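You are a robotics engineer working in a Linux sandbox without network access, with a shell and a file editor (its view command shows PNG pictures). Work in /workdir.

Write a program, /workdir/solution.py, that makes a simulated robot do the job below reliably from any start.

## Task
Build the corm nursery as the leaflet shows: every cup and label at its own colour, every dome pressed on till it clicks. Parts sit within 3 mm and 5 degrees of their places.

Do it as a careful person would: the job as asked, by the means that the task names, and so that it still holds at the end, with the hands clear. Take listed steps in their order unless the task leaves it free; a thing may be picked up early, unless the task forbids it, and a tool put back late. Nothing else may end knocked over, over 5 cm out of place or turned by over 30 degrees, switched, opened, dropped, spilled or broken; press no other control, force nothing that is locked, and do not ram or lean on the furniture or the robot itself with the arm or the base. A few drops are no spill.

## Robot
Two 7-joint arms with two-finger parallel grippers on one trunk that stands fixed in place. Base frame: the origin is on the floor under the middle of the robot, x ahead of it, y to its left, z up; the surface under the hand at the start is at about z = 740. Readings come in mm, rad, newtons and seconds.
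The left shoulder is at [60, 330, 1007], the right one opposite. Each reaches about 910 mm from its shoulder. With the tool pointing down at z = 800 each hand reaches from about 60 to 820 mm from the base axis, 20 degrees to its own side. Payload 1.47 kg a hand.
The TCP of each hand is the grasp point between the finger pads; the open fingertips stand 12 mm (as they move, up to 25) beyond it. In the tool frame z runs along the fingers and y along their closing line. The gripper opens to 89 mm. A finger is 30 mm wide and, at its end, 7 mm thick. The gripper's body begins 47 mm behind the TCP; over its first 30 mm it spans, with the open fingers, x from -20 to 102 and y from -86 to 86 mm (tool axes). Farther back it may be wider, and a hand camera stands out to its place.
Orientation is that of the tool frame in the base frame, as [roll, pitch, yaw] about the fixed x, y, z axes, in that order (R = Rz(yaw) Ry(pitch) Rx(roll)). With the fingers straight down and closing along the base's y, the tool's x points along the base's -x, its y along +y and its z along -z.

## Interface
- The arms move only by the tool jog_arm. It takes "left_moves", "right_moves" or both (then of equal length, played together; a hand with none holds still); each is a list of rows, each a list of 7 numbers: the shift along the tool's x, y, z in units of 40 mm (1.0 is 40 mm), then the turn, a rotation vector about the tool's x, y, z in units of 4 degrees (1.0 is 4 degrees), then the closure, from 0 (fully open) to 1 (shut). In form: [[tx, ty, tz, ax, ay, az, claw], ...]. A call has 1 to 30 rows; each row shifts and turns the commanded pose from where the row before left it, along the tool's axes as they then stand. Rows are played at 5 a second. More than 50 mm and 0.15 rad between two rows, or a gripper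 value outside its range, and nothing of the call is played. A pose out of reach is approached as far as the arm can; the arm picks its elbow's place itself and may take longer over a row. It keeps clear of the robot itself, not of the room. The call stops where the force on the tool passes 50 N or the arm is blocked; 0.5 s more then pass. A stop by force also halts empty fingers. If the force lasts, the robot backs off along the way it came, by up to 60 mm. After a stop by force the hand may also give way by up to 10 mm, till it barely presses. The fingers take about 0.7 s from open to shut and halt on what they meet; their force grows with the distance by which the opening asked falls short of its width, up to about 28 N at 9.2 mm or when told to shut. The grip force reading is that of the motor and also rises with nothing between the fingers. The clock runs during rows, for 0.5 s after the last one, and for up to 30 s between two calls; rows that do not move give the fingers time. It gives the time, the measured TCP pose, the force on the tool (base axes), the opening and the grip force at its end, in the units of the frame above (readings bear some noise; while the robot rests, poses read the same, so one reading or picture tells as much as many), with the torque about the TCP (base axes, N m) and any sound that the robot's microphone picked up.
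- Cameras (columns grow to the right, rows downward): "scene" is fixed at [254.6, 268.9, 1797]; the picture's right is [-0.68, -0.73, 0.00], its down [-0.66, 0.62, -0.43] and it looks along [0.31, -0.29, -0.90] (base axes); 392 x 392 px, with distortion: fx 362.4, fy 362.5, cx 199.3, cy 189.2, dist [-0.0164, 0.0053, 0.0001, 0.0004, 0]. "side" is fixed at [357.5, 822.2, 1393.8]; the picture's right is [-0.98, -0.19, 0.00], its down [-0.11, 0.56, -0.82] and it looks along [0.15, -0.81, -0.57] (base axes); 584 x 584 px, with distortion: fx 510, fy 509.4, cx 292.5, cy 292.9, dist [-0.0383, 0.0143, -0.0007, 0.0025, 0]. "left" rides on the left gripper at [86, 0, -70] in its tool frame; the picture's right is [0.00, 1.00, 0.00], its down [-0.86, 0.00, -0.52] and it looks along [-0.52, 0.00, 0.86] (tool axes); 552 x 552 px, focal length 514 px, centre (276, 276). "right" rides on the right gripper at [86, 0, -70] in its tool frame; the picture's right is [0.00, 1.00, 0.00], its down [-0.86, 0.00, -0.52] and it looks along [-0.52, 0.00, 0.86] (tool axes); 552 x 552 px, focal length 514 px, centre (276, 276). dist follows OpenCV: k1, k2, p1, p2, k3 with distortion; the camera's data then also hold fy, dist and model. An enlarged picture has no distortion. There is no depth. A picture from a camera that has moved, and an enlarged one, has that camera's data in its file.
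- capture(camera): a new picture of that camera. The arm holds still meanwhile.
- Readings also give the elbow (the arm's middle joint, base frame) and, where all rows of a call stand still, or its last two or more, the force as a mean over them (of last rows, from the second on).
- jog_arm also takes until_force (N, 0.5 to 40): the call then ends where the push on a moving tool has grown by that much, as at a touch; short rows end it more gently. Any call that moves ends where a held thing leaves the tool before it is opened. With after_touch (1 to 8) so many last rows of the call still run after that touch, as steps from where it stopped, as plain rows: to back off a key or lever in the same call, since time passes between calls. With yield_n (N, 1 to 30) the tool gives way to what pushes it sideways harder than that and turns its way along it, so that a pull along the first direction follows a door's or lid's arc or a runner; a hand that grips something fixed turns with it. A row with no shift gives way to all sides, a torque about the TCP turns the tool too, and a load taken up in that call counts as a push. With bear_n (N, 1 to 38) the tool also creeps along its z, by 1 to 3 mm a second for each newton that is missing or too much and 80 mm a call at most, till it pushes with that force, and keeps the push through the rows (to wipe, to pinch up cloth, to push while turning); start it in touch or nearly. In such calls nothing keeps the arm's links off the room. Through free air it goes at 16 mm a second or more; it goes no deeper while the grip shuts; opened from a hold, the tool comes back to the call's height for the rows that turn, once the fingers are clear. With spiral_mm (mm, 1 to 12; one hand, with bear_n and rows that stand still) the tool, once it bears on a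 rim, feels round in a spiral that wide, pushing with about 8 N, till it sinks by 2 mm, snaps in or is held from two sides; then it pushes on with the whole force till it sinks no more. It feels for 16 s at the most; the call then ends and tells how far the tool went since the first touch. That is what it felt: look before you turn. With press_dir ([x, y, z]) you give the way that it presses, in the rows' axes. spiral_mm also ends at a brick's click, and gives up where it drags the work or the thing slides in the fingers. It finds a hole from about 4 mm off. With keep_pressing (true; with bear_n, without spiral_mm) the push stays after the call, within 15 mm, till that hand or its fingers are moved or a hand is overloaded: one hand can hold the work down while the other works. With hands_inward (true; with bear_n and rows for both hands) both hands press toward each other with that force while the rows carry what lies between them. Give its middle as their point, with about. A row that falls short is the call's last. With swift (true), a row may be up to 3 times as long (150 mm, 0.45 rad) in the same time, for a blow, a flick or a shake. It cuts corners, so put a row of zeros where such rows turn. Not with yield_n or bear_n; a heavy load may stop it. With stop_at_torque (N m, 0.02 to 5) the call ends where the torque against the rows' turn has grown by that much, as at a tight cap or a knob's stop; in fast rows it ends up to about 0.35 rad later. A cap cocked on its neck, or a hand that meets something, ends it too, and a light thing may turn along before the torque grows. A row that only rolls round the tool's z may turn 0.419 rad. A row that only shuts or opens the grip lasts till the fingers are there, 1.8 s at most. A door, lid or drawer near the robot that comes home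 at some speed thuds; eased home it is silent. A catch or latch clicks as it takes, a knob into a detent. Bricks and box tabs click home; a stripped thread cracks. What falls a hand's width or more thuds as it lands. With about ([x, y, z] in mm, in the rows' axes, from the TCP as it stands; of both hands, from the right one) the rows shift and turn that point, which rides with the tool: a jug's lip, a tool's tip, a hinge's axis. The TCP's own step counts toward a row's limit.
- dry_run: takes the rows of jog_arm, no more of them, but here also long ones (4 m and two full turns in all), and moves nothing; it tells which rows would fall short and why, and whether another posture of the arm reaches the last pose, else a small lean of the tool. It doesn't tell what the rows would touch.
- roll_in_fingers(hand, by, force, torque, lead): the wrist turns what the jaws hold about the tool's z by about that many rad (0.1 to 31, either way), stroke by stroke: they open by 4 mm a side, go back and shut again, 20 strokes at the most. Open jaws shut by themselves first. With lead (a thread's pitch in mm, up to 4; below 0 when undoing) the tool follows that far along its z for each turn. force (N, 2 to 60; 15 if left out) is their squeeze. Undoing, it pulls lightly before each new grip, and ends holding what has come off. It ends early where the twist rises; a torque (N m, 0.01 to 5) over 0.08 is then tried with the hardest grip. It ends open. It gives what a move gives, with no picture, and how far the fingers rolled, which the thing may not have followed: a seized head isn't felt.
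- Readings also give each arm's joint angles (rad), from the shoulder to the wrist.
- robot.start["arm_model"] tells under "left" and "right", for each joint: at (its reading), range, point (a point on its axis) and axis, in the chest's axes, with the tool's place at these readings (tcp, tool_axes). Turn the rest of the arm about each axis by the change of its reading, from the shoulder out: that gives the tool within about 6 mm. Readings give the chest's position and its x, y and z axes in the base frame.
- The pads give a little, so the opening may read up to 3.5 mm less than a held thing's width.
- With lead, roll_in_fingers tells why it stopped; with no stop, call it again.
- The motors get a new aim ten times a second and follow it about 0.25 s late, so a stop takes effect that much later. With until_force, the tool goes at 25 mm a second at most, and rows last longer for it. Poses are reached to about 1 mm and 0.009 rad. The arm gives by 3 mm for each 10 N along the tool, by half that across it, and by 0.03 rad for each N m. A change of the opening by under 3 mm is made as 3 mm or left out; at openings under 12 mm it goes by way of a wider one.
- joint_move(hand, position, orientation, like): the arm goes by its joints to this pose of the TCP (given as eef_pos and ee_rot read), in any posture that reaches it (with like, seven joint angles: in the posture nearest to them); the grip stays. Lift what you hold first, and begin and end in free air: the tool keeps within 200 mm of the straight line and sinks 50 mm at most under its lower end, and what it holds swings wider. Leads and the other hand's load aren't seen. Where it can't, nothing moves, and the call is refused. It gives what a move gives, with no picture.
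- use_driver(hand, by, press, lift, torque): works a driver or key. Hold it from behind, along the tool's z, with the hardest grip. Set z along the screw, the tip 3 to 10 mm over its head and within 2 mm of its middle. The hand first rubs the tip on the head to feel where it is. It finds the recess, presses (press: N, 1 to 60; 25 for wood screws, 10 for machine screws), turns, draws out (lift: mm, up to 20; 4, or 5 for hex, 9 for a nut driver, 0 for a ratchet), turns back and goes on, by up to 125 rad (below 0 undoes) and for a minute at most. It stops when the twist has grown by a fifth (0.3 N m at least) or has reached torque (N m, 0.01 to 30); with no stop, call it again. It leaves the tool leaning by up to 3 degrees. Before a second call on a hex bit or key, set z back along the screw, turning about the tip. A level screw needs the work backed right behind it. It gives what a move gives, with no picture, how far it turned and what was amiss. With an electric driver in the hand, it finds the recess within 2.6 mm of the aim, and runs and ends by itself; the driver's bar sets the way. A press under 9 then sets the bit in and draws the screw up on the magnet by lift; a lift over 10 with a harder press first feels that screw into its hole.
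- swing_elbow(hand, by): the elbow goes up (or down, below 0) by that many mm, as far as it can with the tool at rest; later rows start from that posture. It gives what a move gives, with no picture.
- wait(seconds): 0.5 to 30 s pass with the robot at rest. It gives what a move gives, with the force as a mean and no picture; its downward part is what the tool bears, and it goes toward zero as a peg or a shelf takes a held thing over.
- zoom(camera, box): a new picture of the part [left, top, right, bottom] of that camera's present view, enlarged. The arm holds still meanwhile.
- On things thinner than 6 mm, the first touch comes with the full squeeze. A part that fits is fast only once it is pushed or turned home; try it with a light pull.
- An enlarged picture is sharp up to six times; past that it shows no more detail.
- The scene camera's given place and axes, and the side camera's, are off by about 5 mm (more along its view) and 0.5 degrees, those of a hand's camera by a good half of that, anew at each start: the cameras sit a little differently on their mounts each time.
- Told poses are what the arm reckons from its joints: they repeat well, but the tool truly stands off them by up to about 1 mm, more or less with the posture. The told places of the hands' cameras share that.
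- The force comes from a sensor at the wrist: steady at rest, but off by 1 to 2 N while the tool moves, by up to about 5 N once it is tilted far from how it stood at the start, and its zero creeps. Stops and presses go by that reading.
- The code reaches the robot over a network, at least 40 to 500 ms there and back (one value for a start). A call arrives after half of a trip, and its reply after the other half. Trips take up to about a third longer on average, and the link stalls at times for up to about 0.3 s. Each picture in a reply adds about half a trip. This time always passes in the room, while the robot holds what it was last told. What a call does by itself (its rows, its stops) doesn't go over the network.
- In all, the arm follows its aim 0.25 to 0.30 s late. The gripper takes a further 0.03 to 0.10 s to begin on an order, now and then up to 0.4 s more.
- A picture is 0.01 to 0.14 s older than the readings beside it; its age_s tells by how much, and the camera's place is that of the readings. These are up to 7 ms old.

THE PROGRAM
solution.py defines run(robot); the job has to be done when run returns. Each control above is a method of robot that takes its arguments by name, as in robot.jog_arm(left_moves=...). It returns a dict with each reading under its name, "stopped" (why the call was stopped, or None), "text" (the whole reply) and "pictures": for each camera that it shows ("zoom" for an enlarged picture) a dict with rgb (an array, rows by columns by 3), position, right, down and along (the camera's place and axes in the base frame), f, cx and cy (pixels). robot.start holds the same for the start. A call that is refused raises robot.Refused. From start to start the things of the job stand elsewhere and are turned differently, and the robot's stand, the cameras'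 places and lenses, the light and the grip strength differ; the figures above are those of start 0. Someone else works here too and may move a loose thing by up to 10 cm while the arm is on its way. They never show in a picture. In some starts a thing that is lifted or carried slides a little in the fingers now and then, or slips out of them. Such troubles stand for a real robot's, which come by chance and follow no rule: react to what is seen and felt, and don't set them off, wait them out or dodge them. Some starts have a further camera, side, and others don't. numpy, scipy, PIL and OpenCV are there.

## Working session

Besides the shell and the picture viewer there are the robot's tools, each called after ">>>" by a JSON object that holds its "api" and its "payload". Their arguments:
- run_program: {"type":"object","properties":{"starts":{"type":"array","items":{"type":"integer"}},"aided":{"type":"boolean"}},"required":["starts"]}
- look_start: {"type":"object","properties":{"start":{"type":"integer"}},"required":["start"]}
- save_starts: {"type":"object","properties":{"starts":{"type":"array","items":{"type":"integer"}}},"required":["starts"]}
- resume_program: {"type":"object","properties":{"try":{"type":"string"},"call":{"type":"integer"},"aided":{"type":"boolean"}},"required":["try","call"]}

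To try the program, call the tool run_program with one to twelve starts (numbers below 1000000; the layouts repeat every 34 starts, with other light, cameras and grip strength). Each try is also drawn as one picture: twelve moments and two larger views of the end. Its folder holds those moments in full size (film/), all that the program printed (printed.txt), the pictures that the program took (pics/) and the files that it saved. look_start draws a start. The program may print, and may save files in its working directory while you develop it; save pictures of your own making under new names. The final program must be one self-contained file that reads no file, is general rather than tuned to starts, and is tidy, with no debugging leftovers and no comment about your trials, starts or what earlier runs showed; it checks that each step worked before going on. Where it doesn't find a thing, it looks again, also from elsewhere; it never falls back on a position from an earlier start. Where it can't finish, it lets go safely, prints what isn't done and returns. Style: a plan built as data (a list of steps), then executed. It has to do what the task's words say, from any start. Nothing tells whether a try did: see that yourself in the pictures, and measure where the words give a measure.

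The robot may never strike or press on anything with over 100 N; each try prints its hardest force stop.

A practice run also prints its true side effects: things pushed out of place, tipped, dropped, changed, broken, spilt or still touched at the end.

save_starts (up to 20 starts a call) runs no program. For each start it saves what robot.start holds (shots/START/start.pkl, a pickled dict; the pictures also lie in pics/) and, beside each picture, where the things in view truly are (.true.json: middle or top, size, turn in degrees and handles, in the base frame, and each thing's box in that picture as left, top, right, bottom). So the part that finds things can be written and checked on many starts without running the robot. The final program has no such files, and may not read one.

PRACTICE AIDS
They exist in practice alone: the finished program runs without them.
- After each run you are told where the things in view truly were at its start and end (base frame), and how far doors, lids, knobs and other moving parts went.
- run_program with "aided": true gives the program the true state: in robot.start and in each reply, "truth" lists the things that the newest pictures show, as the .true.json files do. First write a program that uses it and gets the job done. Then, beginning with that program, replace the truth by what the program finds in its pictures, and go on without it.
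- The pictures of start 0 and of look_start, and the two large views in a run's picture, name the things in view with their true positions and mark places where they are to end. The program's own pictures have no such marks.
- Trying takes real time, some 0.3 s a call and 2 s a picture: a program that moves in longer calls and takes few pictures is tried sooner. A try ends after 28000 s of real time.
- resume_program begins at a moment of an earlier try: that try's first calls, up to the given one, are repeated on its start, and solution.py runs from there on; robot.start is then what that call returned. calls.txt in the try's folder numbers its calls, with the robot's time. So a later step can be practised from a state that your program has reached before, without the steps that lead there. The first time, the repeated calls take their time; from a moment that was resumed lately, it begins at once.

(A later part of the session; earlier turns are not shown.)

```bash
cd /workdir; cat src/c_shapes.py
```

```text
# ---------------------------------------------------------------- the parts' shapes
# A shape is a list of solids and marks. Its origin is the middle of the part's foot.


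def circle(centre, radius, gap):
    count = max(12, int(2 * np.pi * radius / gap))
    a = np.arange(count) * 2 * np.pi / count
    return (centre + radius * np.c_[np.cos(a), np.sin(a), 0 * a]), np.c_[-np.sin(a), np.cos(a), 0 * a]


def line(start, end, gap):
    count = max(3, int(np.linalg.norm(end - start) / gap))
    share = (np.arange(count)[:, None] + 1.0) / (count + 1)
    return start + share * (end - start), np.tile(unit(end - start), (count, 1))


def box_points(low, high, gap):
    steps = [np.linspace(a, b, int(np.ceil((b - a) / gap)) + 1) for a, b in zip(low, high)]
    points = np.stack(np.meshgrid(*steps), -1).reshape(-1, 3)
    return points[((points == low) | (points == high)).any(1)]


class Lathe:
    """A solid of revolution from (radius, height) corners; rims names those that show as circles."""

    def __init__(self, corners, rims, at=(0, 0, 0), opaque=True):
        self.corners, self.rims, self.at, self.opaque = np.array(corners, float), rims, vec(*at), opaque

    def skin(self):
        return np.vstack([circle(self.at + UP * height, radius, 6.0)[0] for radius, height in self.corners])

    def edges(self, eye, gap):
        found = [circle(self.at + UP * self.corners[i, 1], self.corners[i, 0], gap) for i in self.rims]
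        eye = eye - self.at
        slopes = np.diff(self.corners, axis=0)
        for i in set(range(1, len(slopes))) - set(self.rims):
            points, tangents = circle(UP * self.corners[i, 1], self.corners[i, 0], gap)
            outward, height = (np.cross(tangents, UP) * (eye - points)).sum(1), eye[2] - self.corners[i, 1]
            below, above = (dz * outward - dr * height > 0 for dr, dz in slopes[i - 1:i + 1])
            found.append((self.at + points[below != above], tangents[below != above]))
        for (r0, z0), (r1, z1) in zip(self.corners, self.corners[1:]):
            if z1 - z0 < 2.0:
                continue
            cosine = (r0 + (r1 - r0) / (z1 - z0) * (eye[2] - z0)) / max(np.hypot(*eye[:2]), 1e-6)
            for sign in (-1, 1) if abs(cosine) < 0.9 else ():
                a = np.arctan2(eye[1], eye[0]) + sign * np.arccos(cosine)
                out = vec(np.cos(a), np.sin(a), 0)
                found.append(line(self.at + r0 * out + z0 * UP, self.at + r1 * out + z1 * UP, gap))
        return found

    def hides(self, points, eye):
        hidden = np.zeros(len(points), bool)
        if not self.opaque:
            return hidden
        start, way = points - self.at, unit(eye - points)
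        radii, heights = self.corners.T
        middle = UP * heights.mean() - start
        nearest = (middle * way).sum(1)
        size = np.hypot(radii.max(), np.abs(heights - heights.mean()).max())
        near = np.flatnonzero(np.linalg.norm(middle - nearest[:, None] * way, axis=1) < size)
        steps = np.maximum(nearest[near, None] - size, 0.6) + np.linspace(0, 2 * size, 50)
        probe = start[near, None] + steps[..., None] * way[near, None]
        radius = np.interp(probe[..., 2], heights + 1e-6 * np.arange(len(heights)), radii, left=0, right=0)
        hidden[near] = (np.hypot(probe[..., 0], probe[..., 1]) < radius - 0.15).any(1)
        return hidden


class Block:
    """A box between two corners."""

    def __init__(self, low, high, shows=True):
        self.low, self.high, self.shows = np.minimum(vec(*low), high), np.maximum(vec(*low), high), shows

    def skin(self):
        return box_points(self.low, self.high, 14.0)

    def edges(self, eye, gap):
        found = []
        for axis in range(3) if self.shows else ():
            for first, second in ((0, 0), (0, 1), (1, 0), (1, 1)):
                start = np.where(np.roll([0, first, second], axis), self.high, self.low)
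                end = start.copy()
                end[axis] = self.high[axis]
                found.append(line(start, end, gap))
        return found

    def hides(self, points, eye):
        way = eye - points + 1e-9
        a, b = (self.low + 0.05 - points) / way, (self.high - 0.05 - points) / way
        enter, leave = np.minimum(a, b).max(1), np.maximum(a, b).min(1)
        return (enter < leave) & (leave > 0) & (enter < 1)


class Marks:
    """Circles (x, y, z, radius) and rectangles (x, y, z, half length, half width, corner) on level faces."""

    def __init__(self, circles=(), rectangles=()):
        self.circles, self.rectangles = circles, rectangles

    def skin(self):
        return np.zeros((0, 3))

    def edges(self, eye, gap):
        found = [circle(vec(x, y, z), radius, gap) for x, y, z, radius in self.circles]
        for x, y, z, a, b, corner in self.rectangles:
            for s in (-1, 1):
                found.append(line(vec(x - a + corner, y + s * b, z), vec(x + a - corner, y + s * b, z), gap))
                found.append(line(vec(x + s * a, y - b + corner, z), vec(x + s * a, y + b - corner, z), gap))
        return found

    def hides(self, points, eye):
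        return np.zeros(len(points), bool)


PEGS = [(x, y) for x in (-121.0, 121.0) for y in (-54.0, 54.0)]
RINGS = {"white": [(x, -36.0) for x in (-50.0, 20.0, 90.0)], "purple": [(x, 36.0) for x in (-50.0, 20.0, 90.0)]}
SOCKETS = {"white": (-103.0, -27.5), "purple": (-103.0, 27.5)}
STAND_SLOTS = [(0.0, y, 8.0) for y in (-30.0, 30.0)]
HANDLE = -15.0
CAPPED = "capped cup"  # a cup that has left its ring with its dome clicked on
BASE_FLOOR, LEG_SHOULDER, DECK_PLATE, CUP_FLANGE, CUP_STEP, KNOB_TOP = 6.0, 31.0, 4.0, 28.0, 41.0, 55.0

SHAPES = {
    "base": [Marks(rectangles=[(0, 0, 15.5, 142.2, 75.2, 13), (0, 0, 15.5, 139, 72, 11), (0, 0, 1, 141.6, 74.6, 13)]),
             Block((-141.5, -74.5, 0), (141.5, 74.5, 5.9), shows=False),
             *[Lathe([(4, 6), (4, 18.3), (2.3, 20)], (0, 1, 2), (x, y, 0)) for x, y in PEGS]],
    "leg": [Lathe([(8, 0), (8, 31), (3.8, 31), (3.8, 37.5), (1.9, 40)], (0, 1, 2, 3, 4))],
    "deck": [Marks([(x, y, 4, r) for row in RINGS.values() for x, y in row for r in (22.2, 28.5)]
                   + [(x, y, 4, 4.4) for x, y in PEGS],
                   [(0, 0, 4, 132, 66, 0)] + [(x, y, 24, a, b, 0) for x, y in SOCKETS.values()
                                              for a, b in ((9.5, 5), (7.8, 3.3))]),
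             Block((-132, -66, 0), (132, 66, 4), shows=False),
             Block((HANDLE - 10, -5, 4), (HANDLE + 10, 5, 28), shows=False),
             *[Block((x - 9.5, y - 5, 4), (x + 9.5, y + 5, 24), shows=False) for x, y in SOCKETS.values()]],
    "cup": [Lathe([(17, 0), (20.3, 27), (25, 27), (25, 41), (22, 41), (22, 47.5), (20.7, 49), (19.5, 49)],
                  (0, 2, 3, 5, 7))],
    "dome": [Lathe([(7.9, 43), (7.9, 53.5), (7, 55)], (0, 2)),
             Lathe([(25, 0), (25, 27), (24.2, 32.7), (21.8, 37.6), (18.2, 40.9), (14, 42)], (0,), opaque=False)],
    "label": [Block((-4.5, -1.2, 0), (4.5, 1.2, 2.5), shows=False), Block((-6, -1.5, 2.5), (6, 1.5, 50)),
              Block((-21.8, -1.5, 50.2), (21.8, 1.5, 78))],
    "stand": [Marks(rectangles=[(0, 0, 7.5, 18, 50, 3)]),
              *[Block((-9.5, y - 5, 8), (9.5, y + 5, 28), shows=False) for _, y, _ in STAND_SLOTS]],
}
SHAPES["peg"] = [Lathe([(4, 0), (4, 12.3), (2.3, 14)], (0, 1, 2))]
SHAPES["dull dome"] = [Lathe(solid.corners, solid.rims) for solid in SHAPES["dome"]]
SHAPES[CAPPED] = [Lathe([*SHAPES["cup"][0].corners[:3], *SHAPES["dome"][1].corners + (0, CUP_STEP)], (0, 2, 3)),
                  Lathe(SHAPES["dome"][0].corners + (0, CUP_STEP), (0, 2))]
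SHAPES["frame"] = SHAPES["base"][:2] + [Lathe(SHAPES["leg"][0].corners, (0, 1, 2, 3, 4), (x, y, BASE_FLOOR))
                                        for x, y in PEGS]

# Room that each part takes: (x, y, half length, half width, rounding, height).
ROOM = {
    "base": [(0, 0, 142, 75, 0, 6), *[(0, y, 140, 0, 2, 16) for y in (-73, 73)],
             *[(x, 0, 0, 73, 2, 16) for x in (-140, 140)], *[(x, y, 0, 0, 4, 20) for x, y in PEGS]],
    "leg": [(0, 0, 0, 0, 8, 40)],
    "deck": [(0, 0, 132, 66, 0, 4), (HANDLE, 0, 10, 5, 0, 28), *[(x, y, 9.5, 5, 0, 24) for x, y in SOCKETS.values()]],
    "cup": [(0, 0, 0, 0, 25, 49), (0, 0, 0, 0, 18, 72)],
    "dome": [(0, 0, 0, 0, 25, 42), (0, 0, 0, 0, 8, 56)],
    CAPPED: [(0, 0, 0, 0, 25, 83), (0, 0, 0, 0, 8, 97)],
    "label": [(0, 0, 22, 2, 0, 78)],
    "stand": [(0, 0, 18, 50, 0, 8), *[(0, y, 9.5, 5, 0, 30) for y in (-30, 30)]],
}


@dataclass(eq=False)
class Thing(Pose):
    kind: str = None
    colour: str = None
    match: float = 0.0
    stray: bool = False

    @property
    def shape(self):
        return SHAPES[self.kind]

    @property
    def sort(self):
        return self.kind, self.colour

    @property
    def made_of(self):
        return [("cup", self.colour), ("dome", None)] if self.kind == CAPPED else [self.sort]

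    @property
    def skin(self):
        """Points all over the thing."""
        return self.point(np.vstack([solid.skin() for solid in self.shape]))

    @property
    def lowest(self):
        return self.skin[:, 2].min()


@dataclass(eq=False)
class Fingers(Thing):
    opening: float = FULL_OPENING

    @property
    def shape(self):
        inner, tip = self.opening / 2 - 1.0, tip_depth(self.opening)
        return [Block((-17, s * inner, tip - 55), (17, s * (inner + 20), tip + 3), shows=False) for s in (-1, 1)]
```

```bash
cd /workdir; cat src/d_vision.py; cat src/f_room.py
```

```text
# ---------------------------------------------------------------- pictures and model fitting

FEWEST_POINTS = 14


def sample(image, pixels, border=cv2.BORDER_REPLICATE):
    """Reads an image at a table of (column, row) places."""
    grid = (pixels - 0.5).astype(np.float32)
    return cv2.remap(image, grid[..., 0], grid[..., 1], cv2.INTER_LINEAR, borderMode=border)


def mount_pose(error):
    """The camera in the tool's frame, given its mount's three shifts and three turns."""
    return CAMERA.carry(Pose(error[:3], Rotation.from_rotvec(np.radians(error[3:])).as_matrix()))


class View:
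    """A hand camera's picture, with the pose that the hand had."""

    def __init__(self, picture, hand, mount_error):
        self.hand, self.f, self.centre = hand, picture["f"], vec(picture["cx"], picture["cy"])
        self.size = vec(*picture["rgb"].shape[1::-1])
        self.light = np.log(picture["rgb"].astype(np.float32) + 16.0)
        self.grey = self.light.mean(2)
        self.slopes, self.shades, self.greenness, self.bright = {}, None, None, None
        self.set_mount(mount_error)
        self.free = 1 - self.cover(hand.point(finger.skin()) for finger in hand.shape)

    def set_mount(self, error):
        camera = self.hand.carry(mount_pose(error))
        self.eye, self.axes = camera.place, camera.axes

    def project(self, points):
        seen = (points - self.eye) @ self.axes
        return self.centre + self.f * seen[..., :2] / np.maximum(seen[..., 2:], 1.0)

    def cover(self, clouds):
        """A mask of the pixels within the hull of any of the clouds of points."""
        mask = np.zeros(self.grey.shape, np.float32)
        for points in clouds:
            pixels = np.clip(self.project(points), -3000, 3000).astype(np.int32)
            cv2.fillConvexPoly(mask, cv2.convexHull(pixels), 1.0)
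        return mask

    def pixels_per_mm(self, point):
        return self.f / max((point - self.eye) @ self.axes[:, 2], 30.0)

    def shows(self, points, others=(), border=3.0):
        """Which of the points are in the picture and hidden by neither the fingers nor the others."""
        pixels = self.project(points)
        seen = ((pixels > border) & (pixels < self.size - border)).all(1)
        for thing in (self.hand, *others):
            local, eye = thing.local(points), thing.local(self.eye)
            for solid in thing.shape:
                seen[seen] = ~solid.hides(local[seen], eye)
        return seen

    def mean_at(self, image, points, others=()):
        """The image's mean over those of the points that are in view."""
        seen = self.shows(points, others)
        return sample(image, self.project(points[seen])[None])[0].mean(0) if seen.any() else 0 * image[0, 0]

    def edge_strength(self, pixels, normals, blur):
        """How strong an edge runs across the normals, in units of the picture's usual slope."""
        if blur not in self.slopes:
            soft = cv2.GaussianBlur(self.light, (0, 0), blur)
            du, dv = cv2.Scharr(soft, cv2.CV_32F, 1, 0) / 32, cv2.Scharr(soft, cv2.CV_32F, 0, 1) / 32
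            tensor = np.dstack([(du * du).sum(2), (du * dv).sum(2), (dv * dv).sum(2)])
            self.slopes[blur] = tensor / max(np.median(tensor[..., 0] + tensor[..., 2]), 2e-5 / blur ** 2)
        uu, uv, vv = np.moveaxis(sample(self.slopes[blur], pixels, cv2.BORDER_CONSTANT), -1, 0)
        u, v = normals[..., 0], normals[..., 1]
        across = u * u * uu + 2 * u * v * uv + v * v * vv
        return np.sqrt(np.maximum(across - 3 * (uu + vv - across), 0))

    def nearest_edges(self, points, normals, reach):
        """For each point, the place and the strength of the best edge within reach along its normal."""
        offsets = np.arange(-reach - 0.25, reach + 0.3, 0.25)
        pixels = self.project(points)
        strength = self.edge_strength(pixels[:, None] + offsets[:, None] * normals[:, None], normals[:, None], 1.2)
        peaks = strength[:, 1:-1] * (strength[:, 1:-1] >= strength[:, :-2]) * (strength[:, 1:-1] > strength[:, 2:])
        best = np.argmax(peaks / (peaks + 4.0) * np.exp(-(offsets[1:-1] / reach) ** 2), 1)
        return pixels + offsets[1 + best, None] * normals, peaks[np.arange(len(best)), best]

    def outline(self, thing, others=(), gap=4.0, most=2000):
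        """Points on the thing's visible edges, in its own frame, and the edges' normals in the picture."""
        eye = thing.local(self.eye)
        edges = [e for solid in thing.shape for e in solid.edges(eye, gap / self.pixels_per_mm(thing.place))]
        local, tangents = (np.vstack(part) for part in zip(*edges))
        seen = np.flatnonzero(self.shows(thing.point(local), (thing, *others)))
        seen = seen[np.linspace(0, len(seen) - 1, min(len(seen), most)).astype(int)]
        local, tangents = local[seen], tangents[seen]
        along = self.project(thing.point(local + 0.1 * tangents)) - self.project(thing.point(local))
        return local, unit(along + 1e-9)[:, ::-1] * (1, -1)


def shifted(thing, change, frame, pivot):
    """The thing moved by three shifts and three turns (about pivot), given in frame."""
    swing = Rotation.from_rotvec(frame @ np.radians(change[3:])).as_matrix()
    return replace(thing, place=pivot + swing @ (thing.place - pivot) + frame @ change[:3], axes=swing @ thing.axes)


def sweep(views, thing, spans, others=(), frame=np.eye(3), pivot=None, step=1.5):
    """Tries the thing on a grid of poses, as wide as the six spans, and gives the best of them."""
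    pivot = thing.place if pivot is None else pivot
    outlines = [(view, *view.outline(thing, others, gap=max(6.0, 1.5 * step), most=260 // len(views))) for view in views]
    count = sum(len(local) for _, local, _ in outlines)
    if count < FEWEST_POINTS:
        return replace(thing, match=0.0)
    lever = np.mean(np.linalg.norm(thing.point(np.vstack([local for _, local, _ in outlines])) - pivot, axis=1))
    travel = np.array(spans, float) * views[0].pixels_per_mm(pivot) * np.repeat([1.0, np.radians(lever)], 3)
    while np.prod(2 * np.ceil(travel / step) + 1) > 9000:
        step *= 1.15
    axes = [np.linspace(-span, span, int(2 * np.ceil(t / step) + 1)) for span, t in zip(spans, travel)]
    changes = np.stack(np.meshgrid(*axes, indexing="ij"), -1).reshape(-1, 6)
    swings = Rotation.from_rotvec(np.radians(changes[:, 3:]) @ frame.T).as_matrix().transpose(0, 2, 1)
    score = np.zeros(len(changes))
    for view, local, normals in (outline for outline in outlines if len(outline[1])):
        points = pivot + (thing.point(local) - pivot) @ swings + (changes[:, :3] @ frame.T)[:, None]
        strength = view.edge_strength(view.project(points), normals, max(1.0, round(step * 1.2) / 2))
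        score += (strength / (strength + 4.0)).sum(1) / count
    return replace(shifted(thing, changes[np.argmax(score)], frame, pivot), match=float(score.max()))


def settle(views, thing, play, others=(), frame=np.eye(3), pivot=None):
    """Draws the thing's edges onto those in the pictures, within the play of its six freedoms.

    The result's match is the share of its visible edges that the pictures bear out.
    """
    pivot = thing.place if pivot is None else pivot
    stiffness = 4.0 / np.maximum(np.array(play, float), 1e-4) ** 2
    change, now = np.zeros(6), thing
    for reach in (6.0, 4.0, 3.0, 2.0, 2.0):
        outlines = [(view, *view.outline(now, others)) for view in views]
        if sum(len(local) for _, local, _ in outlines) < FEWEST_POINTS:
            return replace(thing, match=0.0)
        edges = [(view, local, normals, *view.nearest_edges(now.point(local), normals, reach))
                 for view, local, normals in outlines if len(local)]
        for _ in range(4):
            normal, pull, borne = np.diag(stiffness), -stiffness * change, []
            for view, local, normals, aims, found in edges:
                points = now.point(local)
                pixels = view.project(points)
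                miss = ((aims - pixels) * normals).sum(1)
                slope = np.stack([((view.project(points + 0.01 * a) - pixels) * normals).sum(1) / 0.01 for a in frame.T], 1)
                jacobian = np.c_[slope, np.radians(np.cross((points - pivot) @ frame - change[:3], slope))]
                weight = found ** 2 / (found ** 2 + 9.0) / (1 + (3 * miss / reach) ** 2) ** 2
                normal, pull = normal + jacobian.T @ (jacobian * weight[:, None]), pull + jacobian.T @ (weight * miss)
                borne.extend((found > 2.0) & (np.abs(miss) < 1.5))
            change = change + np.linalg.solve(normal, pull)
            now = shifted(thing, change, frame, pivot)
    return replace(now, match=float(np.mean(borne)))


def locate(views, thing, reach, swing=0.0, others=()):
    """Finds a thing that has at most been pushed by reach and turned by swing from where it is thought to be."""
    rough = sweep(views, thing, (reach, reach, 0, 0, 0, swing), others)
    return settle(views, rough, (3, 3, 0, 0, 0, min(swing, 3)), others)


def measure_mount(views, deck):
    """The error of a camera's mount, from the deck as it shows in pictures from several sides."""
    seen = []
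    for view in views:
        fit = sweep([view], deck, (9, 9, 0, 0, 0, 3))
        for _ in range(2):
            fit = settle([view], fit, (8, 8, 8, 1.5, 1.5, 2))
        if fit.match > 0.5:
            seen.append((view.hand, Pose(view.eye, view.axes).relate(fit)))
    if len(seen) < 3:
        raise Trouble("the deck doesn't show well enough to measure the camera's mount")

    def misses(values):
        truly = Pose(vec(*values[6:8], deck.place[2]), turn(UP, values[8]))
        terms = [values[:3] / (2, 2, 4), values[3:6] / 0.4]
        for hand, fit in seen:
            miss = truly.relate(hand.carry(mount_pose(values[:6])).carry(fit))
            terms += [miss.place / 0.5, np.degrees(Rotation.from_matrix(miss.axes).as_rotvec()) / (0.15, 0.1, 0.08)]
        return np.concatenate(terms)

    return least_squares(misses, np.r_[np.zeros(6), deck.place[:2], deck.yaw], loss="soft_l1", f_scale=2.0).x[:6]


# ---------------------------------------------------------------- room for the hand


@dataclass(frozen=True)
class Hold:
    """How a part is held."""
    width: float         # between the pads
    low: float           # of the fingertips' lowest corner, over the part's foot
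    sides: tuple         # of the part on which the camera may be
    release: float       # by which the fingers open to let it go
    centre: float = 0.0  # of the grip, along the part's x
    gap: float = 18.0    # by which the fingers are open as they come down
    aside: float = 0.0   # by which the pads are off the part's middle

    def pose(self, side, tilt):
        """The tool's pose in the part's frame."""
        axes, slant = tool_axes(side, tilt), np.sin(np.radians(tilt))
        tips = vec(self.centre, 0, self.low) + turn(UP, side) @ vec(9 * slant + self.aside, 0, 15 * abs(slant))
        return Pose(tips - tip_depth(self.width) * axes[:, 2], axes)


ALL_ROUND = tuple(range(0, 360, 10))
FITTING_HOLDS = {
    "leg": Hold(16, 13, ALL_ROUND, 14),
    "deck": Hold(20, 8, (90, 270), 16, HANDLE),
    "cup": Hold(50, 29.5, ALL_ROUND, 8),
    "dome": Hold(16, 44, ALL_ROUND, 18),
    CAPPED: Hold(16, CUP_STEP + 44, ALL_ROUND, 18),
    "label": Hold(3, 58, (0, 180), 14),
}
RIGHTING_HOLDS = {
    "leg": [Hold(16, low, ALL_ROUND, 14) for low in (3, 11)],
    "cup": [Hold(50, low, ALL_ROUND, 14) for low in (20, 28)],
    "dome": [Hold(50, low, ALL_ROUND, 14) for low in (-4, 3, 12)],
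    CAPPED: [Hold(50, low, ALL_ROUND, 14) for low in (24, 36)] + [FITTING_HOLDS[CAPPED]],
    "label": [Hold(44, low, (90, 270), 10) for low in (42, 50, 58)] + [Hold(3, 50, (0, 180), 14)],
}
PRESSING_GAP = 4.0  # between the fingertips and a dome's knob before they press
PRESSING_HOLDS = {tilt: Hold(0, KNOB_TOP + PRESSING_GAP, ALL_ROUND, 0, aside=11.0 * bool(tilt)) for tilt in (0, 8, 14, 20, 26)}
# For a kind of part and a width between the pads: the stretch of the part's axis on which it is that wide.
GRIP_STRETCH = {("leg", 16): (6, 25), ("cup", 50): (31, 37), ("dome", 50): (6, 21), ("label", 44): (56, 72),
                ("label", 3): (56, 72), (CAPPED, 50): (31, 62), (CAPPED, 16): (87, 94)}
FITTING_TILTS, RIGHTING_TILTS = (0, 8, 14, 20, 26, 32, 40), tuple(range(-60, 181, 10))
DECK_EDGES = ((123, 0, 0), (-123, 0, 180), (-95, 58, 90), (-95, -58, -90))  # x, y and the way off the deck
HAND_GAP = 22  # kept between the two hands
TIPPING_LEAN = {"leg": 10, "deck": 10, "cup": 20, "dome": 25, CAPPED: 14}


def shifting_holds(part):
    """Holds, each with its tilts and its extra cost, for a part that is only to be moved or stood up."""
    if part.lean > 45 and part.kind in RIGHTING_HOLDS:
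        return [(replace(hold, gap=gap), RIGHTING_TILTS, cost)
                for hold in RIGHTING_HOLDS[part.kind] for gap, cost in ((18, 0), (8, 3))]
    return [(replace(FITTING_HOLDS[part.kind], gap=gap, aside=aside), (-20, -10, *FITTING_TILTS), cost)
            for gap, aside, cost in ((18, 0, 0), (8, 0, 3), (8, -9, 5), (8, 9, 5))]


def hand_points(*openings, fineness=1):
    """Points on the hand's skin in the tool's frame, with the fingers at each of the openings."""
    boxes = [((-25, -50, -60), (25, 50, -47), 17), ((-40, -50, -150), (40, 50, -75), 25),
             ((75, -15, -98), (108, 15, -65), 15), ((-57, -20, -118), (-40, 20, -80), 20),
             ((-55, -55, -260), (55, 55, -150), 37)]
    for opening in openings:
        y, tip = opening / 2, tip_depth(opening)
        finger = [((-15, y, tip - 40), (15, y + 7, tip), 8), ((-10, y + 7, tip - 38), (10, y + 14, tip - 9), 10),
                  ((-10, y + 7, tip - 52), (10, y + 19, tip - 38), 14), ((-8, y + 19, tip - 66), (8, y + 30, tip - 53), 16),
                  ((-8, y + 30, tip - 85), (8, y + 42, tip - 66), 19)]
        boxes += finger + [((a[0], -b[1], a[2]), (b[0], -a[1], b[2]), gap) for a, b, gap in finger]
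    return np.vstack([box_points(low, high, gap / fineness) for low, high, gap in boxes])


class Relief:
    """A map of heights, to tell how far points lie under them."""

    def __init__(self, heights):
        self.maps = {0: heights.astype(np.float32)}

    @classmethod
    def of_things(cls, things):
        heights = np.full(MAP_SHAPE, TABLE)
        for thing in things:
            for cloud in corners(thing):
                cells = np.round(16 * (cloud[:, 1::-1] - MAP_CORNER[::-1]) / MAP_CELL).astype(np.int32)
                inside = cv2.fillConvexPoly(np.zeros(MAP_SHAPE, np.uint8), cv2.convexHull(cells), 1, shift=4) > 0
                heights[inside] = np.maximum(heights[inside], cloud[:, 2].max())
        return cls(heights)

    @classmethod
    def of_clutter(cls, cells):
        """Unknown things are taken to be the taller the wider they are."""
        inward = MAP_CELL * cv2.distanceTransform(cells, cv2.DIST_L2, 3)
        return cls(TABLE + np.minimum(np.minimum(8 * inward, 60 + 2 * inward), 260))

    @classmethod
    def of_shut_hand(cls, tool):
        heights, points = np.zeros(MAP_SHAPE), tool.point(hand_points(0, fineness=3))
        np.maximum.at(heights, map_cells(points), points[:, 2])
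        return cls(heights)

    def widened(self, margin):
        if margin not in self.maps:
            self.maps[margin] = cv2.dilate(self.maps[0], (np.hypot(*stencil(margin)) <= margin + 0.5).astype(np.uint8))
        return self.maps[margin]

    def overlap(self, points, margin):
        """How far the points must rise to clear all that lies within the margin of them."""
        return float((self.widened(margin)[map_cells(points)] - points[:, 2]).max())


def crowding(points, post):
    """The cost of having a hand's points so near the room that the other hand takes."""
    if post.overlap(points, HAND_GAP) > -8.0:
        return np.inf
    return np.clip(post.overlap(points, 2 * HAND_GAP) + 40, 0, 80) / 12


def pose_cost(arm, pose, points, relief, clutter):
    """How awkward it is to bring the hand straight down to this pose; infinite where it can't be done."""
    points = pose.point(points)
    if pose.lean < 100 or relief.overlap(points, 0) > -1.0:
        return np.inf
    strain = max(arm.strain(pose), arm.strain(pose.moved(UP * 90), 6.0))
    if strain == np.inf:
        return np.inf
    tight = sum(cost * (relief.overlap(points, margin) > -1.0) for margin, cost in ((2, 20), (4, 6), (8, 2), (14, 0.7)))
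    crowded = sum(cost * np.clip(clutter.overlap(points, margin) / 20, 0, 3) for margin, cost in ((0, 10), (12, 3), (26, 1)))
    crowded += crowding(points, arm.mate.post) if arm.mate.post else 0.0
    snagged = sum(20 * (apart(pose, snag) < 30 and np.trace(pose.axes.T @ snag.axes) > 2.5) for snag in arm.snags)
    return tight + crowded + snagged + strain + (wrap(pose.yaw) / 120) ** 2


def steadying_poses(deck):
    """Poses that bring the shut fingertips onto a free part of the deck's edge, with the hand leaning away from it."""
    for (x, y, outward), aside, lean, side in product(DECK_EDGES, range(-60, 61, 20), (30, 40, 50, 60), (-90, 90)):
        frame = turn(UP, deck.yaw + outward + aside) @ turn((0, 1, 0), lean)
        yield Pose(deck.point((x, y, DECK_PLATE)) + frame @ vec(-7, 0, tip_depth(0)), frame @ tool_axes(side, 0))


def bite(pose, thing, hold):
    """How far within the pads' rim the fingers take a lying part's axis."""
    x, _, z = pose.local(thing.point(np.outer(np.linspace(*GRIP_STRETCH[thing.kind, hold.width], 9), UP))).T
    return np.minimum(15 - np.abs(x), tip_depth(hold.width) - z).max() + 4.0 * (thing.kind == "label" and hold.width > 6)


def best_grip(arm, thing, hold, tilt, gap, relief, clutter):
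    """The cost and the tool's pose, in the thing's frame, of the best way to have the hand on it at this tilt."""
    points, best = hand_points(hold.width, hold.width + gap), (np.inf, None)
    for side in hold.sides:
        pose, cost = thing.carry(hold.pose(side, tilt)), 0.0
        if abs(pose.axes[2, 1]) > 0.6:
            continue
        if thing.lean > 45 and thing.kind in RIGHTING_HOLDS:
            pose = pose.moved(UP * max(relief.overlap(pose.point(points), 0) + 1.2, 0.0))
            depth = bite(pose, thing, hold)
            cost = max(8 - depth, 0) if depth > 3 else np.inf
        cost += pose_cost(arm, pose, points, relief, clutter) + 10 * abs(pose.axes[2, 1])
        if cost < best[0]:
            best = cost, thing.relate(pose)
    return best
```

```bash
cd /workdir; cat src/e_find.py
```

```text
# ---------------------------------------------------------------- finding things on the table

MAP_CORNER, MAP_CELL, MAP_SHAPE = vec(170, -660), 2.0, (400, 660)
WOOD_TINT = vec(-0.26, -0.27)
COLOURS = ("wood", "green", "purple", "white")


def ramp(value, none, full):
    return np.clip((value - none) / (full - none), 0, 1)


def wood_tint(views):
    """The table's colour in these pictures, as (green less red, blue less green)."""
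    tints = np.vstack([np.diff(view.light[:360:4, ::4].reshape(-1, 3)) for view in views])
    tint = np.median(tints[tints.sum(1) < np.percentile(tints.sum(1), 60)], axis=0)
    return np.median(tints[np.linalg.norm(tints - tint, axis=1) < 0.12], axis=0)


def sort_colours(view, tint):
    """Tells for each pixel how much it is each of COLOURS (white stands for all greys), how green and how bright."""
    a, b = np.moveaxis(np.diff(cv2.GaussianBlur(view.light, (0, 0), 0.8)) - tint + WOOD_TINT, -1, 0)
    green = ramp(a, 0.10, 0.20) * ramp(b, 0.02, -0.04)
    purple = ramp(b, 0.17, 0.29) * ramp(a, -0.02, -0.10)
    wood = ramp(a + b, -0.22, -0.34) * ramp(a, 0.0, -0.08)
    view.shades = np.dstack([wood, green, purple, np.clip(1 - wood - green - purple, 0, 1)]).astype(np.float32)
    view.greenness, view.bright = a, view.grey - np.average(view.grey, weights=wood + 1e-3)


def map_cells(points):
    """The rows and the columns of the map's cells under the points."""
    return tuple(np.clip(np.round((points[..., :2] - MAP_CORNER) / MAP_CELL).astype(int), 0, np.array(MAP_SHAPE) - 1).T)


def flatten(view, image, height):
    """The image laid onto the table's map at this height, and how far it shows each cell."""
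    to_camera = view.axes.T @ np.array([(0, MAP_CELL, 0), (MAP_CELL, 0, 0), vec(*MAP_CORNER, height) - view.eye]).T
    lens = np.array([[view.f, 0, view.centre[0] - 0.5], [0, view.f, view.centre[1] - 0.5], [0, 0, 1]])
    return [cv2.warpPerspective(layer.astype(np.float32), lens @ to_camera, MAP_SHAPE[::-1],
                                flags=cv2.INTER_LINEAR | cv2.WARP_INVERSE_MAP) for layer in (image, view.free)]


def stencil(reach, yaw=0.0):
    """The x and y of the map's cells round a thing turned by yaw, in the thing's frame."""
    steps = np.arange(-int(reach / MAP_CELL), int(reach / MAP_CELL) + 1) * MAP_CELL
    x, y = np.meshgrid(steps, steps, indexing="ij")
    c, s = np.cos(np.radians(yaw)), np.sin(np.radians(yaw))
    return c * x + s * y, c * y - s * x


def mean_under(image, mask):
    return cv2.filter2D(image, -1, (mask / mask.sum()).astype(np.float32), borderType=cv2.BORDER_CONSTANT)


def ring_mean(image, inner, outer):
    radius = np.hypot(*stencil(outer))
    return mean_under(image, (radius >= inner) & (radius <= outer))


def summits(score, least, spacing):
    """The x and y of the score's peaks, best first."""
    size = 2 * int(spacing / MAP_CELL) + 1
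    score = cv2.GaussianBlur(score, (0, 0), 0.7)
    cells = np.argwhere((score >= cv2.dilate(score, np.ones((size, size)))) & (score > least))
    return [MAP_CORNER + MAP_CELL * cell for cell in sorted(cells, key=lambda c: -score[tuple(c)])[:14]]


def best_pose(kind, score_at, yaws):
    """The thing at the place and yaw where score_at(yaw) peaks."""
    best = None
    for yaw in yaws:
        score = score_at(yaw)
        cell = np.unravel_index(np.argmax(score), MAP_SHAPE)
        if best is None or score[cell] > best.match:
            place = vec(*(MAP_CORNER + MAP_CELL * vec(*cell)), TABLE)
            best = Thing(place, turn(UP, yaw), kind, match=float(score[cell]))
    return best


def find_green_plate(kind, wood, green):
    _, _, half_x, half_y, _, _ = ROOM[kind][0]

    def score_at(yaw):
        x, y = stencil(np.hypot(half_x, half_y) + 16, yaw)
        outside = np.maximum(np.abs(x) - half_x, np.abs(y) - half_y)
        return mean_under(green, outside < 0) + mean_under(wood - green, (outside > 4) & (outside < 14)) - 1
    return best_pose(kind, score_at, np.arange(0, 180, 4))


def find_deck(wood, purple, grey):
    def score_at(yaw):
        x, y = stencil(150, yaw)
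        near = {colour: np.min([np.hypot(x - a, y - b) for a, b in row], 0) for colour, row in RINGS.items()}
        plate = (np.abs(x) < 130) & (np.abs(y) < 64) & (near["white"] > 23) & (near["purple"] > 30)
        return (mean_under(purple, np.abs(near["purple"] - 25) < 3) + mean_under(grey, plate)
                - mean_under(grey, near["white"] < 16)) / 2
    return best_pose("deck", score_at, np.arange(0, 360, 4))


def round_candidates(view):
    """Places in one picture where a cup, a dome or a leg may stand."""
    flat, seen = flatten(view, view.shades, TABLE + 46)
    wood, _, purple, grey = np.moveaxis(flat * seen[..., None], -1, 0).copy()
    filled = ring_mean(seen - wood, 6, 17)
    for colour, rim in (("purple", purple), ("white", grey)):
        score = ring_mean(rim, 20, 24) + filled - 1 - 0.5 * ring_mean(rim, 29, 33)
        yield from (Thing(vec(*at, TABLE), kind="cup", colour=colour) for at in summits(score, 0.5, 20))
    flat, seen = flatten(view, view.shades[..., 1].copy(), TABLE + 51)
    score = ring_mean(flat * seen, 0, 7) - 2 * ring_mean(flat * seen, 14, 20)
    yield from (Thing(vec(*at, TABLE), kind="dome") for at in summits(score, 0.4, 15))
    flat, seen = flatten(view, np.dstack([view.grey, view.shades[..., 0]]), TABLE + 17)
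    light, wood = np.moveaxis(flat, -1, 0).copy()
    around = ring_mean(light * seen, 16, 22) / (ring_mean(seen, 16, 22) + 1e-3)
    score = (around - ring_mean(light, 0, 6)) * ring_mean(1 - wood, 0, 6) * (ring_mean(seen, 0, 8) > 0.99)
    score *= ring_mean(wood * seen + 1 - seen, 16, 26) > 0.35
    yield from (Thing(vec(*at, TABLE), kind="leg") for at in summits(score, 0.12, 12))



def mosaic(views, height):
    """The colours of the whole table as they lie at this height, one map for each of COLOURS."""
    total, count = np.zeros(MAP_SHAPE + (4,), np.float32), np.zeros(MAP_SHAPE, np.float32)
    for view in views:
        flat, seen = flatten(view, view.shades, height)
        total += flat * seen[..., None]
        count += seen
    return np.moveaxis(total / np.maximum(count, 1)[..., None], -1, 0).copy()


def corners(thing, margin=0.0):
    """For each block of the room that the thing takes, points round its foot and its top."""
    out = circle(np.zeros(3), 1.0, 1.0)[0]
    return [thing.point(np.vstack([vec(x, y, z) + np.sign(out + 1e-9) * (half_x, half_y, 0) + (rounding + margin) * out
                                   for z in (0, top)]))
            for x, y, half_x, half_y, rounding, top in ROOM[thing.kind]]


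def band(thing, inner, outer, height):
    """Points in a flat ring round the thing's axis."""
    return thing.point(np.vstack([circle(UP * height, radius, 2.0)[0] for radius in np.linspace(inner, outer, 4)]))


def likeness(view, thing):
    """How far the thing's colours and grain in the picture are those of its kind, from 0 to 1."""
    grain = np.abs(view.grey - cv2.GaussianBlur(view.grey, (0, 0), 2.5 * view.pixels_per_mm(thing.place)))
    if thing.kind == "cup":
        rim = view.mean_at(view.shades, band(thing, 21, 24, 43))[COLOURS.index(thing.colour)]
        return ramp(rim, 0.3, 0.7) * ramp(view.mean_at(grain, band(thing, 6, 16, 45)), 0.055, 0.095)
    if thing.kind == "dome":
        knob = band(thing, 1, 5.5, 55)
        return ramp(view.mean_at(view.shades, knob)[1], 0.4, 0.8) * ramp(view.mean_at(grain, knob), 0.09, 0.045)
    if thing.kind == "leg":
        body = np.vstack([band(thing, 1, 6, height) for height in (8, 18, 28)])
        darkness = view.mean_at(view.grey, band(thing, 13, 22, 0), [thing]) - view.mean_at(view.grey, body)
        return ramp(darkness, 0.1, 0.35) * ramp(view.mean_at(view.shades, body)[3], 0.5, 0.85)
    if thing.kind == "label":
        edge = thing.point(line(vec(-21, 0, 77), vec(21, 0, 77), 2.0)[0])
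        return ramp(view.mean_at(view.shades, edge)[COLOURS.index(thing.colour)], 0.2, 0.6)
    return 1.0


def stands_free(view, thing):
    """How far a round thing has bare table round it, from 0 to 1."""
    radius = ROOM[thing.kind][0][4]
    return ramp(view.mean_at(view.shades, band(thing, radius + 5, radius + 14, 0), [thing])[0], 0.35, 0.85)


def confirm(views, thing, reach, swing=0.0, tests=(likeness,), others=()):
    """The thing as it best fits the views; its match is the mean over those that show it well."""
    seen = np.array([view.shows(np.vstack(corners(thing))).mean() for view in views])
    views = [view for view, share in zip(views, seen) if share > 0.85 * seen.max()]
    if not views:
        return replace(thing, match=0.0)
    fits = [locate([view], thing, reach, swing, others) for view in views]
    best = max(fits, key=lambda fit: fit.match)
    marks = [fit.match * np.prod([test(view, fit) for test in tests]) if fit.match > 0.3 and apart(fit, best) < 5 else 0
             for view, fit in zip(views, fits)]
    return replace(best, match=float(np.mean(marks) + max(marks)) / 2)


def apart(thing, other):
    return np.linalg.norm((thing.place - other.place)[:2])


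def covers(thing, other, margin):
    """Whether the other stands within the margin round the thing's foot."""
    _, _, half_x, half_y, rounding, _ = ROOM[thing.kind][0]
    return np.linalg.norm(np.maximum(np.abs(thing.local(other.place)[:2]) - (half_x, half_y), 0)) < rounding + margin


def find_round_parts(views, wanted, taken):
    """Up to as many of each (kind, colour) as are wanted, standing on the table beside the taken things."""
    tried = []
    for guess in (guess for view in views for guess in round_candidates(view)):
        known = any(old.sort == guess.sort and apart(old, guess) < 6 for old in tried)
        if wanted[guess.sort] and not known and not any(covers(thing, guess, 3) for thing in taken):
            tried.append(guess)
    found = []
    fits = [confirm(views, guess, 5, tests=(likeness, stands_free)) for guess in tried]
    for fit in sorted(fits, key=lambda fit: -fit.match - 0.3 * (fit.kind == "cup" and fit.match > 0.5)):
        alike = sum(old.sort == fit.sort for old in found)
        crowded = any(covers(old, fit, ROOM[fit.kind][0][4] - 5) for old in found)
        if fit.match > (0.3 if fit.kind == "dome" else 0.42) and alike < wanted[fit.sort] and not crowded:
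            found.append(fit)
    return found


def find_labels(views, stand, colours_wanted):
    """The labels of these colours that stand in the stand, no two in one slot."""
    fits = []
    for colour in colours_wanted:
        slots = [stand.carry(Thing(vec(*slot), kind="label", colour=colour)) for slot in STAND_SLOTS]
        fits.append(max((confirm(views, slot, 4, 3) for slot in slots), key=lambda fit: fit.match))
    return [fit for fit in fits
            if fit.match > 0.25 and not any(apart(fit, other) < 10 and other.match > fit.match for other in fits)]


def strange_pixels(view, things):
    """Where the picture shows neither the table nor one of the things."""
    known = view.cover(points for thing in things for points in corners(thing, 5.0))
    return cv2.morphologyEx((view.shades[..., 0] < 0.5) * (1 - known), cv2.MORPH_CLOSE, np.ones((13, 13), np.uint8))


def find_backdrop(view, things):
    """Where the picture shows something that is too big to be a part."""
    _, labels, boxes, _ = cv2.connectedComponentsWithStats(strange_pixels(view, things).astype(np.uint8))
    big = np.r_[False, boxes[1:, 2:4].max(1) > 110]
    return cv2.dilate(big[labels].astype(np.float32), np.ones((9, 9)))


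def find_clutter(views, things):
    """The map's cells where something else than the known things hides the table."""
    strange, bare = np.zeros(MAP_SHAPE, bool), np.zeros(MAP_SHAPE, bool)
    for view in views:
        flat, seen = flatten(view, np.dstack([view.shades[..., 0], strange_pixels(view, things)]), TABLE)
        bare |= (seen > 0.99) & (flat[..., 0] - flat[..., 1] > 0.5)
        strange |= (seen > 0.99) & (flat[..., 1] > 0.5)
    return cv2.morphologyEx((strange & ~bare).astype(np.uint8), cv2.MORPH_OPEN, np.ones((4, 4), np.uint8))


# ---------------------------------------------------------------- finding a part that has fallen

# The patch of colour by which a part is told: its height over the part's foot, its radius, and how low it can lie.
PATCH = {"leg": (17, 7, 7), "cup": (26, 20, 22), "dome": (24, 20, 20), "label": (60, 16, 2), "deck": (4, 40, 4),
         CAPPED: (42, 20, 22)}


def look_alikes(things, kind, colour):
    """Clouds of points round whatever else shows the colour of this part's patch."""
    for thing in things:
        if thing.kind == "deck" and colour:
            for x, y in RINGS[colour]:
                rims = [circle(vec(x, y, DECK_PLATE), radius, radius / 3)[0] for radius in (20, 30)]
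                yield from thing.point(np.stack([*rims, *np.roll(rims, 1, axis=1)], 1))
            yield corners(thing, 3.0)[2 + list(SOCKETS).index(colour)]
        elif thing.kind not in ("base", "deck") and (colour != "purple" or thing.colour == colour):
            yield from corners(thing, 3.0) * ((kind, thing.kind) != ("dome", "cup"))


def patch_evidence(view, things, kind, colour):
    """For each pixel, how much it has the colour of the part's patch, and whether it can tell at all."""
    def cover(*kinds):
        return view.cover(points for thing in things if thing.kind in kinds for points in corners(thing, 3.0))

    told = 1 - view.cover(look_alikes(things, kind, colour))
    if kind == "dome":
        nursery, plate = cover("deck", "cup"), cover("deck") > cover("cup", "dome")
        tinge = ramp(view.greenness - np.median(view.greenness[plate]), 0.025, 0.06) if plate.any() else 0.0
        shown = np.where(nursery, tinge, 1 - view.shades[..., 0])
        told *= 1 - cover("base") * view.shades[..., 1]
    elif colour == "purple":
        shown = view.shades[..., 2]
    elif colour == "white":
        shown = view.shades[..., 3] * ramp(view.bright - 0.45 * cover("deck"), -0.15, 0.15)
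    else:
        shown = view.shades[..., 3] * ramp(view.bright, -0.1, -0.35)
    return np.dstack([shown * told, told])


def find_patches(views, evidence, kind, floor, ceiling):
    """Marks and places in space, between the floor's and the ceiling's heights, where the views agree on the part's colour."""
    _, radius, lowest = PATCH[kind]
    best, heights = np.zeros(MAP_SHAPE, np.float32), np.zeros(MAP_SHAPE)
    for height in TABLE + np.arange(lowest, 160, 3):
        flats = [flatten(view, layer, height) for view, layer in zip(views, evidence)]
        total = sum(flat * seen[..., None] for flat, seen in flats)
        shown, told = np.moveaxis(cv2.GaussianBlur(total, (0, 0), 0.6 * radius / MAP_CELL), -1, 0)
        score = (shown / (told + 0.6) - 3e-4 * (height - floor)) * (floor + lowest <= height) * (height < ceiling)
        heights[score > best], best = height, np.maximum(best, score)
    return [(float(best[map_cells(at)]), vec(*at, heights[map_cells(at)])) for at in summits(best, 0.12, 24)]


def attitudes(kind):
    """Ways in which a part may lie, some 15 degrees apart."""
    if kind == "label":
        tipped = [turn((1, 0, 0), roll) for roll in (0, 30, 60, 75, 90, 110)] + [turn((0, 1, 0), pitch) for pitch in (71, 90)]
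        return [turn(UP, yaw) @ axes for yaw in range(0, 360, 15) for axes in tipped]
    return [turn(UP, yaw) @ turn((0, 1, 0), lean) for lean in range(0, 121 if kind == "leg" else 181, 15)
            for yaw in np.linspace(0, 360, max(1, round(24 * np.sin(np.radians(lean)))), endpoint=False)]


def refit(views, thing, others, reach):
    """Fits the thing in all its freedoms, from a pose that is good to about the reach."""
    round_part = thing.kind not in ("label", "deck")
    swing = reach * (0.7 if thing.kind == "deck" else 2.0)
    for freedoms in (sweep, settle, settle):
        thing = freedoms(views, thing, (reach, reach, reach, swing, swing, swing * (not round_part)), others,
                         thing.axes, thing.point((0, 0, PATCH[thing.kind][0])))
    if round_part and thing.lean > 0.1:
        thing = replace(thing, axes=turn(UP, heading(thing.axes[:, 2])) @ turn((0, 1, 0), thing.lean))
    return thing


def exposure(views, thing, others):
    """The share of the thing's edges that the others leave in view."""
    shown, whole = (sum(len(view.outline(thing, hiding)[0]) for view in views) for hiding in (others, ()))
    return shown / max(whole, 1)


def coincide(part, other):
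    """Whether two finds are one and the same part."""
    first, second = (thing.point(UP * PATCH[thing.kind][0]) for thing in (part, other))
    return part.colour == other.colour and np.linalg.norm(first - second) < 1.3 * PATCH[part.kind][1]


def colour_of(views, part, others):
    """Whether a cup or a label, however it lies, is purple or white."""
    if part.kind == "label":
        points = part.point(box_points((-4, 0, 6), (4, 0, 74), 4.0))
    else:
        points = np.vstack([band(part, radius, radius, height) for radius, height in ((19, 12), (25, 31), (25, 37))])
        others = [*others, part]
    return "purple" if np.median([view.mean_at(view.shades, points, others)[2] for view in views]) > 0.25 else "white"


def find_pose(views, rough, others):
    """How a part lies, from pictures of it from several sides and the rough place of its patch."""
    if rough.kind == "deck":
        ways = [rough.axes @ turn(UP, yaw) @ turn((0, 1, 0), pitch) @ turn((1, 0, 0), roll)
                for yaw in (-5, 0, 5) for pitch in range(-21, 22, 7) for roll in range(-36, 37, 9)]
    else:
        ways = attitudes(rough.kind)
    guesses = [replace(rough, place=rough.place - axes[:, 2] * PATCH[rough.kind][0], axes=axes) for axes in ways]
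    reach, frame = min(PATCH[rough.kind][1] + 3, 20), np.diag([1.0, 1.0, 3.0])
    tried = [sweep(views, guess.moved(UP * max(TABLE - guess.lowest, 0)), (reach, reach, reach / 4, 0, 0, 0), others, frame,
                   step=4.0) for guess in guesses]
    fits = [refit(views, guess, others, 4) for guess in sorted(tried, key=lambda guess: -guess.match)[:10]]
    fits = [fit for fit in fits if fit.lowest > TABLE - 4 and exposure(views, fit, others) > 0.45]
    best = max(fits, key=lambda fit: fit.match, default=replace(rough, match=0.0))
    return replace(best, axes=turn(UP, best.yaw) if best.lean < 3 else best.axes, stray=True,
                   colour=rough.colour and colour_of(views, best, others))
```

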